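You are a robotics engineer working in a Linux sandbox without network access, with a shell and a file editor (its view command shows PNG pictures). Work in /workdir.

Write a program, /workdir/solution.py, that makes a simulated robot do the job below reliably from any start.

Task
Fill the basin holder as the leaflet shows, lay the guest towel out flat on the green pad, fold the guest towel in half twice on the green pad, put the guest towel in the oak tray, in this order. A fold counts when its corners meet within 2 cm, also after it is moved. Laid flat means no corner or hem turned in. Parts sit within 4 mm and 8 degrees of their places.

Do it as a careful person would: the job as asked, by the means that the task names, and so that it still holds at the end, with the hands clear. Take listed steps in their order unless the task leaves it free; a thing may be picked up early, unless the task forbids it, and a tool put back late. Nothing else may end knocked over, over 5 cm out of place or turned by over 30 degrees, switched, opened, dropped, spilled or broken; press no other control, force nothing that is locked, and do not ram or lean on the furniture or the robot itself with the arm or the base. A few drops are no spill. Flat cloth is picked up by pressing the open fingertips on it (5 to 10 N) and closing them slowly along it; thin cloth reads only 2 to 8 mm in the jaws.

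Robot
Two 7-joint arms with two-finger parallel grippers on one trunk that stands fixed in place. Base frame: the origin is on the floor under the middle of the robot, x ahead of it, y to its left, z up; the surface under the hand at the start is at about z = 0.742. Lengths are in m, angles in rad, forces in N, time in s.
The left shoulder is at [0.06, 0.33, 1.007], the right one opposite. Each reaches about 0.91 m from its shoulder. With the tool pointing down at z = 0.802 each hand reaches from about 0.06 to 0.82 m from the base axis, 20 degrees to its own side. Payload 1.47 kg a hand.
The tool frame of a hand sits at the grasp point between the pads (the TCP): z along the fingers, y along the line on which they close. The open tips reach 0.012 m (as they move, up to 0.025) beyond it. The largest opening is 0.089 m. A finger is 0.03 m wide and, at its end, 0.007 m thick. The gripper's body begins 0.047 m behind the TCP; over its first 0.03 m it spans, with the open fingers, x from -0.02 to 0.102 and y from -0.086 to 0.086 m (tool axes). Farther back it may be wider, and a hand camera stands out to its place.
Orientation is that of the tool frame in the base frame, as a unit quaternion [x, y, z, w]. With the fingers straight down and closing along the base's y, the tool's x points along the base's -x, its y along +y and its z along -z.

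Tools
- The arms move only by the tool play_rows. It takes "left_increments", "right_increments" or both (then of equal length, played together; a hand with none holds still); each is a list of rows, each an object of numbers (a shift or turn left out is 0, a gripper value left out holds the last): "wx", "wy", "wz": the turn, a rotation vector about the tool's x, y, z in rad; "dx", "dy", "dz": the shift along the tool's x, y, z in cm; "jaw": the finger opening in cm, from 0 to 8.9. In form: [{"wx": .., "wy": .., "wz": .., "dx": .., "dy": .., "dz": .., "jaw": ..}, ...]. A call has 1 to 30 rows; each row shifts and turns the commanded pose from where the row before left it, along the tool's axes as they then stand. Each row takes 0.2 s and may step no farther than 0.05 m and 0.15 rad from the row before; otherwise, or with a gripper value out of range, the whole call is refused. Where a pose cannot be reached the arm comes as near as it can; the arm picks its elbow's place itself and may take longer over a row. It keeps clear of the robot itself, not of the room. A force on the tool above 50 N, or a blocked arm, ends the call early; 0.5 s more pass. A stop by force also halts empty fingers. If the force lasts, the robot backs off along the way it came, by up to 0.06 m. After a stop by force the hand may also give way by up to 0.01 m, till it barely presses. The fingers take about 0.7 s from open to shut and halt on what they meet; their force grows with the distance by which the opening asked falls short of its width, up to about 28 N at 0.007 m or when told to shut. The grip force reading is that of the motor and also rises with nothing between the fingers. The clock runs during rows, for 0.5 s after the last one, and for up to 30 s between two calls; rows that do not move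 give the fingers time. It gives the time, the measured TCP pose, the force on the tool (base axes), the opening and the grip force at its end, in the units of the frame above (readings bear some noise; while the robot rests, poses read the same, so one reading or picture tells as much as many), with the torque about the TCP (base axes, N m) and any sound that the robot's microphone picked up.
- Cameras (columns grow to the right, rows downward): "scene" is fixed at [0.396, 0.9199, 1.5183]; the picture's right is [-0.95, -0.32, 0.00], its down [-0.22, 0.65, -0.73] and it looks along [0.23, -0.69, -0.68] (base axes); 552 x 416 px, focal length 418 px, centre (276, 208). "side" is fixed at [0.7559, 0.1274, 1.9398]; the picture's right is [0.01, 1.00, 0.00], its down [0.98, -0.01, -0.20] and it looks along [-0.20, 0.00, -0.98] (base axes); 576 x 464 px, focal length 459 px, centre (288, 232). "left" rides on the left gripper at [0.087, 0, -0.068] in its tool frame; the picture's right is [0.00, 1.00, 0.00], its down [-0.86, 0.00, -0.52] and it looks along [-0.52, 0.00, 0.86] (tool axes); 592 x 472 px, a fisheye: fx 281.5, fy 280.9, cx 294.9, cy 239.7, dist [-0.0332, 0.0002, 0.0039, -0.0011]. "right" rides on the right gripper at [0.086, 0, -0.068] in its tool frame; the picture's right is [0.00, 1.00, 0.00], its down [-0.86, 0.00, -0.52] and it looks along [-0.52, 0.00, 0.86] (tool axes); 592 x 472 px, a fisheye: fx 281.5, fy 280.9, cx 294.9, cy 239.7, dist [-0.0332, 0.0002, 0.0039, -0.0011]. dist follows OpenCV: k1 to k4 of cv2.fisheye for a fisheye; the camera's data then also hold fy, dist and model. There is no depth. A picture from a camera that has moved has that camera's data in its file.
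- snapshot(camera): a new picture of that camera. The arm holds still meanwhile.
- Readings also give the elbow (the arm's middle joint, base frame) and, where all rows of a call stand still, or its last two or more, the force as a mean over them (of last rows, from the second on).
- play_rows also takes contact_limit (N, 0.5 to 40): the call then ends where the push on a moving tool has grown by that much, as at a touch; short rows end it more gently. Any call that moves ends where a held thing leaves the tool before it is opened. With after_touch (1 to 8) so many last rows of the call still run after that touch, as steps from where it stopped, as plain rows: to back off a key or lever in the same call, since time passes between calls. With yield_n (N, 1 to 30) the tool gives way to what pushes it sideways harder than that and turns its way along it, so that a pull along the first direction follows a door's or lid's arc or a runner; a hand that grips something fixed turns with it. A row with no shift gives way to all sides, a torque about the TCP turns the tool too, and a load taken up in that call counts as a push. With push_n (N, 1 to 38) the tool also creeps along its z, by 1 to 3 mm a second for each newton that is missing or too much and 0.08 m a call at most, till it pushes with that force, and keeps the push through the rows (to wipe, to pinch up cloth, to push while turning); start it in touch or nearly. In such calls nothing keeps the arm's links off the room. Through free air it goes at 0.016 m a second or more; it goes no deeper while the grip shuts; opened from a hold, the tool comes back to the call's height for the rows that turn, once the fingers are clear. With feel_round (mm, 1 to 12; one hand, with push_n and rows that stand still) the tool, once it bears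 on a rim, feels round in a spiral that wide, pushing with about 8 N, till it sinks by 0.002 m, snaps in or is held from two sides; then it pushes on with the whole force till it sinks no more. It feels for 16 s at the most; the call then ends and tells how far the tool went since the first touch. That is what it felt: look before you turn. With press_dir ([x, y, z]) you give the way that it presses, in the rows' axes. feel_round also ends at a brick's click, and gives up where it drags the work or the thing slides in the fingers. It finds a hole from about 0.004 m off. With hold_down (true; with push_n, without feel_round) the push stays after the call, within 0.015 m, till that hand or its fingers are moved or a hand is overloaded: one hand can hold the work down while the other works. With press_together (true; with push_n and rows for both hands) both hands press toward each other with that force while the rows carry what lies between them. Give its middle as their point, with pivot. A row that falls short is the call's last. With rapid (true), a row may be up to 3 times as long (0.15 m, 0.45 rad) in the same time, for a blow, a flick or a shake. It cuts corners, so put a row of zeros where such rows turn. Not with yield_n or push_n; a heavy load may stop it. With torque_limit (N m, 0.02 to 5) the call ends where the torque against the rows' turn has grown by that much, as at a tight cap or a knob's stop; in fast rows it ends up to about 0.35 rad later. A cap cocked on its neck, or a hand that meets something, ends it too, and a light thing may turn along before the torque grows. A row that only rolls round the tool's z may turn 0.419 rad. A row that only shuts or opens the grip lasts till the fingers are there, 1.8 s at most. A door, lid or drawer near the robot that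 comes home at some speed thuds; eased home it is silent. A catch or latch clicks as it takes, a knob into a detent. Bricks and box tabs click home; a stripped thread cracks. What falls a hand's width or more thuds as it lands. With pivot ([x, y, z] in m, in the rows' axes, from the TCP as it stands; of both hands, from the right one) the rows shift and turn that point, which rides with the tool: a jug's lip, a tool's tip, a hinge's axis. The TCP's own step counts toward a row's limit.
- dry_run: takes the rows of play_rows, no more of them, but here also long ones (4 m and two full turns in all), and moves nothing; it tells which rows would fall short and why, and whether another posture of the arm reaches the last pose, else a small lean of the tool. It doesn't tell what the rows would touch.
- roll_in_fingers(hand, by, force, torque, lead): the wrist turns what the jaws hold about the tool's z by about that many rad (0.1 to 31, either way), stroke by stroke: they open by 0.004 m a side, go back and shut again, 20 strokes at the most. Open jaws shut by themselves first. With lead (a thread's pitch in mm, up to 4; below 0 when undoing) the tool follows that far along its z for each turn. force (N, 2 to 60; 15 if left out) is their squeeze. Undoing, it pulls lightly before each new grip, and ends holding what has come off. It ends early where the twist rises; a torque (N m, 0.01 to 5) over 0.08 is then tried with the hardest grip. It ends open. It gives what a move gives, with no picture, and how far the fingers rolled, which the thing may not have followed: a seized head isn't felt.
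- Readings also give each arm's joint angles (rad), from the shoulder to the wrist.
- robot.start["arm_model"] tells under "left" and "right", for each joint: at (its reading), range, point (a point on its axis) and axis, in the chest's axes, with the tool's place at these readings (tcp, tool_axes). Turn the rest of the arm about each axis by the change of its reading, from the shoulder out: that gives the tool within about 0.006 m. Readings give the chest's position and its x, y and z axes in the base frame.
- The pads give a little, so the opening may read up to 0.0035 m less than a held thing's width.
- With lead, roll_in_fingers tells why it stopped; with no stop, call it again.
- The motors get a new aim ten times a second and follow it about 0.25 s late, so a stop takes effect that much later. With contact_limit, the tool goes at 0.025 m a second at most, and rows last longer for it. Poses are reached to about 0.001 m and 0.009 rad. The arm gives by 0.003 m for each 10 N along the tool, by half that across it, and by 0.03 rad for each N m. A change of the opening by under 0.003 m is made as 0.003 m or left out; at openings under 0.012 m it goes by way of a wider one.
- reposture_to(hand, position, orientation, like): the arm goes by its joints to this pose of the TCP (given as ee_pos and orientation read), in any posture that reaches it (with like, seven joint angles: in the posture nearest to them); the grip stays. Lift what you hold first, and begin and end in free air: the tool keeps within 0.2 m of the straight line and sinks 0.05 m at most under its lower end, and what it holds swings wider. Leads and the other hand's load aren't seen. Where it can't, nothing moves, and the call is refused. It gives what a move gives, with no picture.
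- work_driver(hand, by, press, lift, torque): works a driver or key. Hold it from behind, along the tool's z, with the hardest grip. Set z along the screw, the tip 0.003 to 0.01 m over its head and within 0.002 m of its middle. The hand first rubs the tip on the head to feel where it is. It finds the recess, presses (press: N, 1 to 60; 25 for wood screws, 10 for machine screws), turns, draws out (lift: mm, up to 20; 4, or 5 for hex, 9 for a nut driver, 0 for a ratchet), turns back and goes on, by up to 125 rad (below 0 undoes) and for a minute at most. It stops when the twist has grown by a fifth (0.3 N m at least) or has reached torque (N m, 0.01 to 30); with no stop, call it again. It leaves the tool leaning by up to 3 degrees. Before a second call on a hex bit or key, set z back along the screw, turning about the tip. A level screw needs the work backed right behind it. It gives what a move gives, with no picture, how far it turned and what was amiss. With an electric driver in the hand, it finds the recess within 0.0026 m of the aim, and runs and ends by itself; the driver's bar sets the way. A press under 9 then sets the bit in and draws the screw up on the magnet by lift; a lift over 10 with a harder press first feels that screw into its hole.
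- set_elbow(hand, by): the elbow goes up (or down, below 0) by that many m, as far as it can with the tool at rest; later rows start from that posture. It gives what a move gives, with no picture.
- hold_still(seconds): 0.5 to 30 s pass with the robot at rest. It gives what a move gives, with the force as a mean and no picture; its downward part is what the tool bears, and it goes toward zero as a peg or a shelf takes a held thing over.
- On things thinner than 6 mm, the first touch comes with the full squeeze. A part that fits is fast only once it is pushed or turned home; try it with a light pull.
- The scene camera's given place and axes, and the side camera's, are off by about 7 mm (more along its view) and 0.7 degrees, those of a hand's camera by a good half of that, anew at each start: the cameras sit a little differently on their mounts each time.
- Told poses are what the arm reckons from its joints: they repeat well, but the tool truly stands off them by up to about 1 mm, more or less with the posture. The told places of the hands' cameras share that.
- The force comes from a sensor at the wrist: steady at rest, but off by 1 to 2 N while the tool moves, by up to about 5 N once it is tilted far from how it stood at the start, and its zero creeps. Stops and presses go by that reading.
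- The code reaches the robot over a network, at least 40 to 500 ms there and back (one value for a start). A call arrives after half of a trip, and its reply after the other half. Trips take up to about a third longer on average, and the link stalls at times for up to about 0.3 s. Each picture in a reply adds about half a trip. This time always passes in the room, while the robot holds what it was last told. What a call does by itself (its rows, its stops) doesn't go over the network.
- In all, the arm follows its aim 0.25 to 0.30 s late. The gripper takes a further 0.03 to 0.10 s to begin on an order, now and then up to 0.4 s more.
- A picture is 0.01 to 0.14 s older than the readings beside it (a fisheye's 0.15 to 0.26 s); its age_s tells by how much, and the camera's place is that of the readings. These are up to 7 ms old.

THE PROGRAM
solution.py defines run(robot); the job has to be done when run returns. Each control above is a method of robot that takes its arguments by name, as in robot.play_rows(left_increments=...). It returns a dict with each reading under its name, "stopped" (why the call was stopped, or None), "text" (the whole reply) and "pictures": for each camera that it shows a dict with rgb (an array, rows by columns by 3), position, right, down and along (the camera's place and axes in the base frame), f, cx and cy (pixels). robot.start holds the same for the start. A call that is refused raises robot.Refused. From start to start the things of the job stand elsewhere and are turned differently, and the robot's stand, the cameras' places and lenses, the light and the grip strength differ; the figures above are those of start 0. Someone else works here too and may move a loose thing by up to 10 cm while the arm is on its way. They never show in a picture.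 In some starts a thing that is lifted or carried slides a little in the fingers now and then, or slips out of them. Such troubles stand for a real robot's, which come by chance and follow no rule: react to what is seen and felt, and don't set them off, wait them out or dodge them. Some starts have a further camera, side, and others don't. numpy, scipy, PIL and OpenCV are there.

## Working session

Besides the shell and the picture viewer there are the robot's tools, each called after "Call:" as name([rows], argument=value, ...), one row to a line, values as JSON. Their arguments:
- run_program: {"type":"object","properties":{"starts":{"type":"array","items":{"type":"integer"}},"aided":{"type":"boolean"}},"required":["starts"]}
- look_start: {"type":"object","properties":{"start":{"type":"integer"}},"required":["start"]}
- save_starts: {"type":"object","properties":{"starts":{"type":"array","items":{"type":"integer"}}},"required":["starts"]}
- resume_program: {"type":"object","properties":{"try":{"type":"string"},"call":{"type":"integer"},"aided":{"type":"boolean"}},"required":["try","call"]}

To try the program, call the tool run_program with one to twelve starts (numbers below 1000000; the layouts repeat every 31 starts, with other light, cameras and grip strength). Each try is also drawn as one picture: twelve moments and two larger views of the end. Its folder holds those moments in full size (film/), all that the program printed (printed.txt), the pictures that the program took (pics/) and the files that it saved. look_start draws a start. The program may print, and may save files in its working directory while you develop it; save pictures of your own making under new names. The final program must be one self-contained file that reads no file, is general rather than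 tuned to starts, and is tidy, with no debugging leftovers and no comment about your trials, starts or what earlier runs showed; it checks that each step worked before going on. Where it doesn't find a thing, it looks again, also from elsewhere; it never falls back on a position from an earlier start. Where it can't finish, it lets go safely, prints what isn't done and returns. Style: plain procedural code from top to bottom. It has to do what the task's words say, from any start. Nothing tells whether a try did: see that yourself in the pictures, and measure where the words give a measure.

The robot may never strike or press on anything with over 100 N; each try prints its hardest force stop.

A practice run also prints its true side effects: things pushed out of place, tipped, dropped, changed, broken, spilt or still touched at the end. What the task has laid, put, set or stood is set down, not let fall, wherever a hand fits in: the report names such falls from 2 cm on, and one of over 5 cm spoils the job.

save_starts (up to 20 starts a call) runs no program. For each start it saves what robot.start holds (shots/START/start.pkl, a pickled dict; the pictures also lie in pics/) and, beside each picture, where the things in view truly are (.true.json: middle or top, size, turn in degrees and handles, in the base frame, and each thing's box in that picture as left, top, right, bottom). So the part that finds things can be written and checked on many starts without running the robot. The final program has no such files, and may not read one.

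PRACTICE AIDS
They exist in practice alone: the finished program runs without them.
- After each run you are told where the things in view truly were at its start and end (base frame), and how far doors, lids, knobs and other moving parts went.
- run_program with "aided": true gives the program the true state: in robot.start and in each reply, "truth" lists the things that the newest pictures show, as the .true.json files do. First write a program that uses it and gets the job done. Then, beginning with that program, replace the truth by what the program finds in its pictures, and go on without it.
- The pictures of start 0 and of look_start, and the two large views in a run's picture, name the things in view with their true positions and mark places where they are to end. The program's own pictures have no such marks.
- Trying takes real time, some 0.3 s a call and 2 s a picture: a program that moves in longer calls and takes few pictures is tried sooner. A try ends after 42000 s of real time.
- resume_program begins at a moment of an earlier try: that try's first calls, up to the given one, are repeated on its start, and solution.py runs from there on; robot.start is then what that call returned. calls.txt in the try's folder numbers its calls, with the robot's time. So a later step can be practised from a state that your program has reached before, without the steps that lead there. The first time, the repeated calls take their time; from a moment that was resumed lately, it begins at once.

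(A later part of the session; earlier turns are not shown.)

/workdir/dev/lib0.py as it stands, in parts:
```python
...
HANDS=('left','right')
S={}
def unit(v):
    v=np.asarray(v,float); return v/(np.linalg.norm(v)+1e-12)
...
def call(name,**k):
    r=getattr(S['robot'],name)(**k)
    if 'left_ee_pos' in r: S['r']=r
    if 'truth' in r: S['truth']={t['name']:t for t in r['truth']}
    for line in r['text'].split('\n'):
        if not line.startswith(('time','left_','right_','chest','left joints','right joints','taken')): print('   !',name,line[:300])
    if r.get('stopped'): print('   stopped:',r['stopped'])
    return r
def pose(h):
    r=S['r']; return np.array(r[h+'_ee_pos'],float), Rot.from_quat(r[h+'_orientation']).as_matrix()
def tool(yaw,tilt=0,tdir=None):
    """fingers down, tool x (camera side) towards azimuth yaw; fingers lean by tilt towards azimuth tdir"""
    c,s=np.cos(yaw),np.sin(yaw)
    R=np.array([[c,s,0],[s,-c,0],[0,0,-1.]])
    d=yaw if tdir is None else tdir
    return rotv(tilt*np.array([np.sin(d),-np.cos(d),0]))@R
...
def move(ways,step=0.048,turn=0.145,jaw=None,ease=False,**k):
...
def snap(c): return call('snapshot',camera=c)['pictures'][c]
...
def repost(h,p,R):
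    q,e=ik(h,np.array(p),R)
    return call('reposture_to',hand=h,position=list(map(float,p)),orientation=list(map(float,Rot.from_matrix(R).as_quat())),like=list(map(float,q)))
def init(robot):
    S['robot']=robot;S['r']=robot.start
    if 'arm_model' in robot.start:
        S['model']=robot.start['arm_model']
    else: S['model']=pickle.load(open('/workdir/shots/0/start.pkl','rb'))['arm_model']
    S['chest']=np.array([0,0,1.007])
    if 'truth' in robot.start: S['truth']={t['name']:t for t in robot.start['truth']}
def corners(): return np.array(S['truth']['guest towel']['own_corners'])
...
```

View /workdir/v/m1.png

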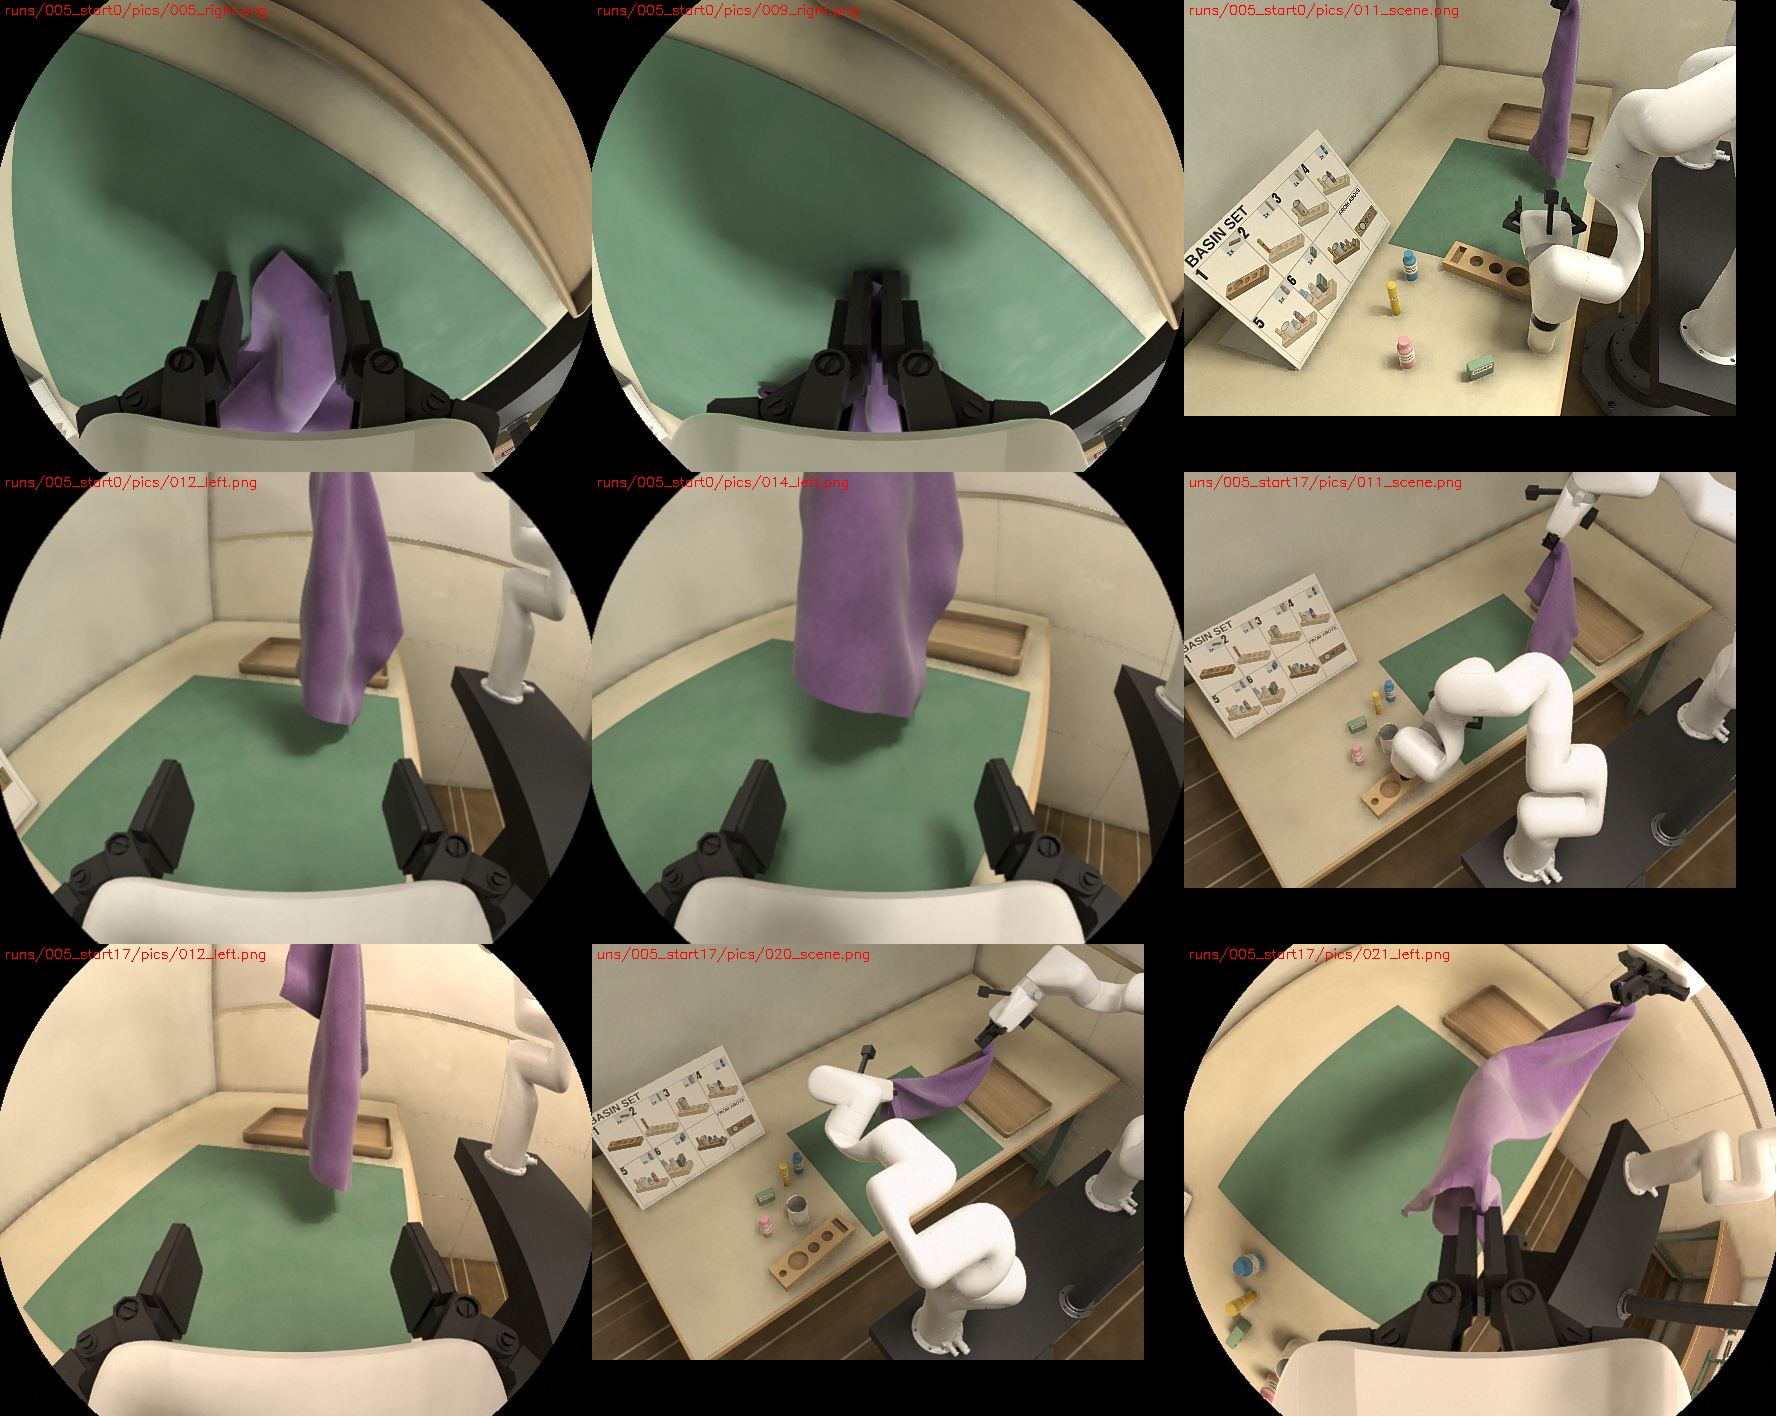

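```bash
cd /workdir; cat >> dev/lib0.py <<'E'
SH={'left':np.array([0.06,0.33,1.007]),'right':np.array([0.06,-0.33,1.007])}
def wrap(a): return (a+np.pi)%(2*np.pi)-np.pi
def azim(v): return np.arctan2(v[1],v[0])
def span(h,p,R):
    c=p-0.247*R[:,2]-SH[h]; ax=c@R[:,2]
    return np.hypot(ax,np.linalg.norm(c-ax*R[:,2])-0.076)
def lean(h,p,yaw,least=0):
    p=np.asarray(p,float)
    for t in np.arange(least,1.4,0.05):
        R=tool(yaw,t,azim(p-SH[h]))
        if span(h,p,R)<0.63: break
    return p,R
def near_yaw(h,p,yaw):
    a=azim(np.asarray(p)-SH[h])
    return a+wrap(2*(yaw-a))/2
def brief(tag):
    r=S['r'];t=S.get('truth',{}).get('guest towel',{})
    print(f"[{r['time']:.1f}/{time.time()-S.setdefault('t0',time.time()):.0f}] {tag}",*[f"{h[0]} {np.round(r[h+'_ee_pos'],3).tolist()} F{r[h+'_force']} o{r[h+'_opening']*1000:.1f}" for h in HANDS])
    if t: print('      ',t['own_corners'],t['lies_open'],t['top_z'],{k:v for k,v in t.items() if k not in('own_corners','lies_open','top_z','name','corners','centre','box')})
PAD=0.742
def pinch(spec,w=0.04,n=6,press=0.002):
    """spec: hand -> (xy, yaw)"""
    ways={}
    for h,(g,yaw) in spec.items():
        g=np.array([g[0],g[1],PAD+0.024]); p,R=lean(h,g,yaw)
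        p=p+[0,0,0.015*np.sqrt(max(0,1-R[2,2]**2))]-0.024*(R[:,2]-[0,0,-1])
        ways[h]=[(p+[0,0,0.07],R),(p+[0,0,0.015],R)]
    move(ways,jaw=w)
    move({h:[v[1][0]-[0,0,0.015+press]] for h,v in ways.items()},step=0.006); brief('down')
    call('play_rows',**{h+'_increments':[{'jaw':float(100*v),'dx':0.01*(-1)**i} for i,v in enumerate(np.linspace(w,0,n+1)[1:])] for h in spec}); brief('shut')
E
cat > dev/e3.py <<'E'
def run(robot):
    init(robot); brief('start')
    T=S['truth']; pad=np.array(T['green pad']['top']) if 'green pad' in T else np.array(T['oak tray']['centre'])+[0.04,0.39,0]
    x0=pad[0]-0.07; y0=pad[1]
    repost('left',[0.42,0.3,1.0],tool(-0.3))
    C=corners(); m=np.array(S['truth']['guest towel']['centre'])
    d=unit((m-C[2])*[1,1,0]); g=C[2]+0.018*d
    yaw=near_yaw('right',g,azim(d))
    repost('right',[0.55,-0.15,0.95],tool(yaw))
    pinch({'right':(g,yaw)})
    p=pose('right')[0]
    move({'right':[p+[0,0,0.1],lean('right',[x0,y0+0.02,1.15],yaw),lean('right',[x0,y0+0.08,1.26],yaw)]},step=0.045); brief('up')
    move({'right':[lean('right',[x0,y0-0.05,1.10],yaw),lean('right',[x0,y0-0.36,0.93],yaw)],'left':[lean('left',[x0-0.05,y0+0.08,0.95],-0.4,0.3)]},step=0.035); brief('laid')
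    snap('left')
    C=corners(); d=unit((C[2]-C[0])*[1,1,0]); g=C[0]+0.018*d
    yl=near_yaw('left',g,azim(d))
    pinch({'left':(g,yl)})
    xf=x0+0.12
    move({'left':[pose('left')[0]+[0,0,0.1],lean('left',[xf,y0+0.16,1.03],yl)],'right':[lean('right',[xf,y0-0.29,1.03],yaw)]},step=0.04); brief('diag')
    snap('scene')
    xn=pad[0]-0.19
    move({'left':[lean('left',[xn+0.12,y0+0.16,0.87],yl),lean('left',[xn,y0+0.13,0.80],yl)],'right':[lean('right',[xn+0.12,y0-0.29,0.87],yaw),lean('right',[xn,y0-0.31,0.83],yaw)]},step=0.03); brief('W')
    move({'left':[pose('left')[0]+[0,0,0.002]]},jaw=0.04)
    move({'left':[pose('left')[0]+[0,0,0.1],lean('left',[x0+0.02,y0+0.03,0.98],-0.4,0.3)]}); brief('look')
    snap('left')
    C=corners(); k=1 if C[1][1]>C[3][1] else 3
    d=unit(unit((C[0]-C[k])*[1,1,0])+unit((C[2]-C[k])*[1,1,0])); g=C[k]+0.018*d
    yl=near_yaw('left',g,azim(d))
    pinch({'left':(g,yl)})
    xf=pad[0]+0.06
    move({'left':[pose('left')[0]+[0,0,0.1],lean('left',[xf,y0+0.16,1.05],yl)],'right':[lean('right',[xf,y0-0.23,1.05],yaw)]},step=0.04); brief('edge')
    snap('scene')
    move({'left':[lean('left',[xn+0.14,y0+0.16,0.87],yl),lean('left',[xn+0.02,y0+0.16,0.775],yl)],'right':[lean('right',[xn+0.14,y0-0.23,0.87],yaw),lean('right',[xn+0.02,y0-0.23,0.775],yaw)]},step=0.03); brief('laid')
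    move({h:[pose(h)[0]+[0,0,0.002]] for h in HANDS},jaw=0.04)
    move({'left':[pose('left')[0]+[0,0,0.1],lean('left',[x0-0.03,y0+0.1,1.0],-0.4,0.4)],'right':[pose('right')[0]+[0,0,0.1],lean('right',[x0-0.03,y0-0.2,1.0],0.4,0.4)]}); brief('look')
    snap('left');snap('right')
E
cat dev/lib0.py dev/e3.py > solution.py
```

```text
(no output)
```

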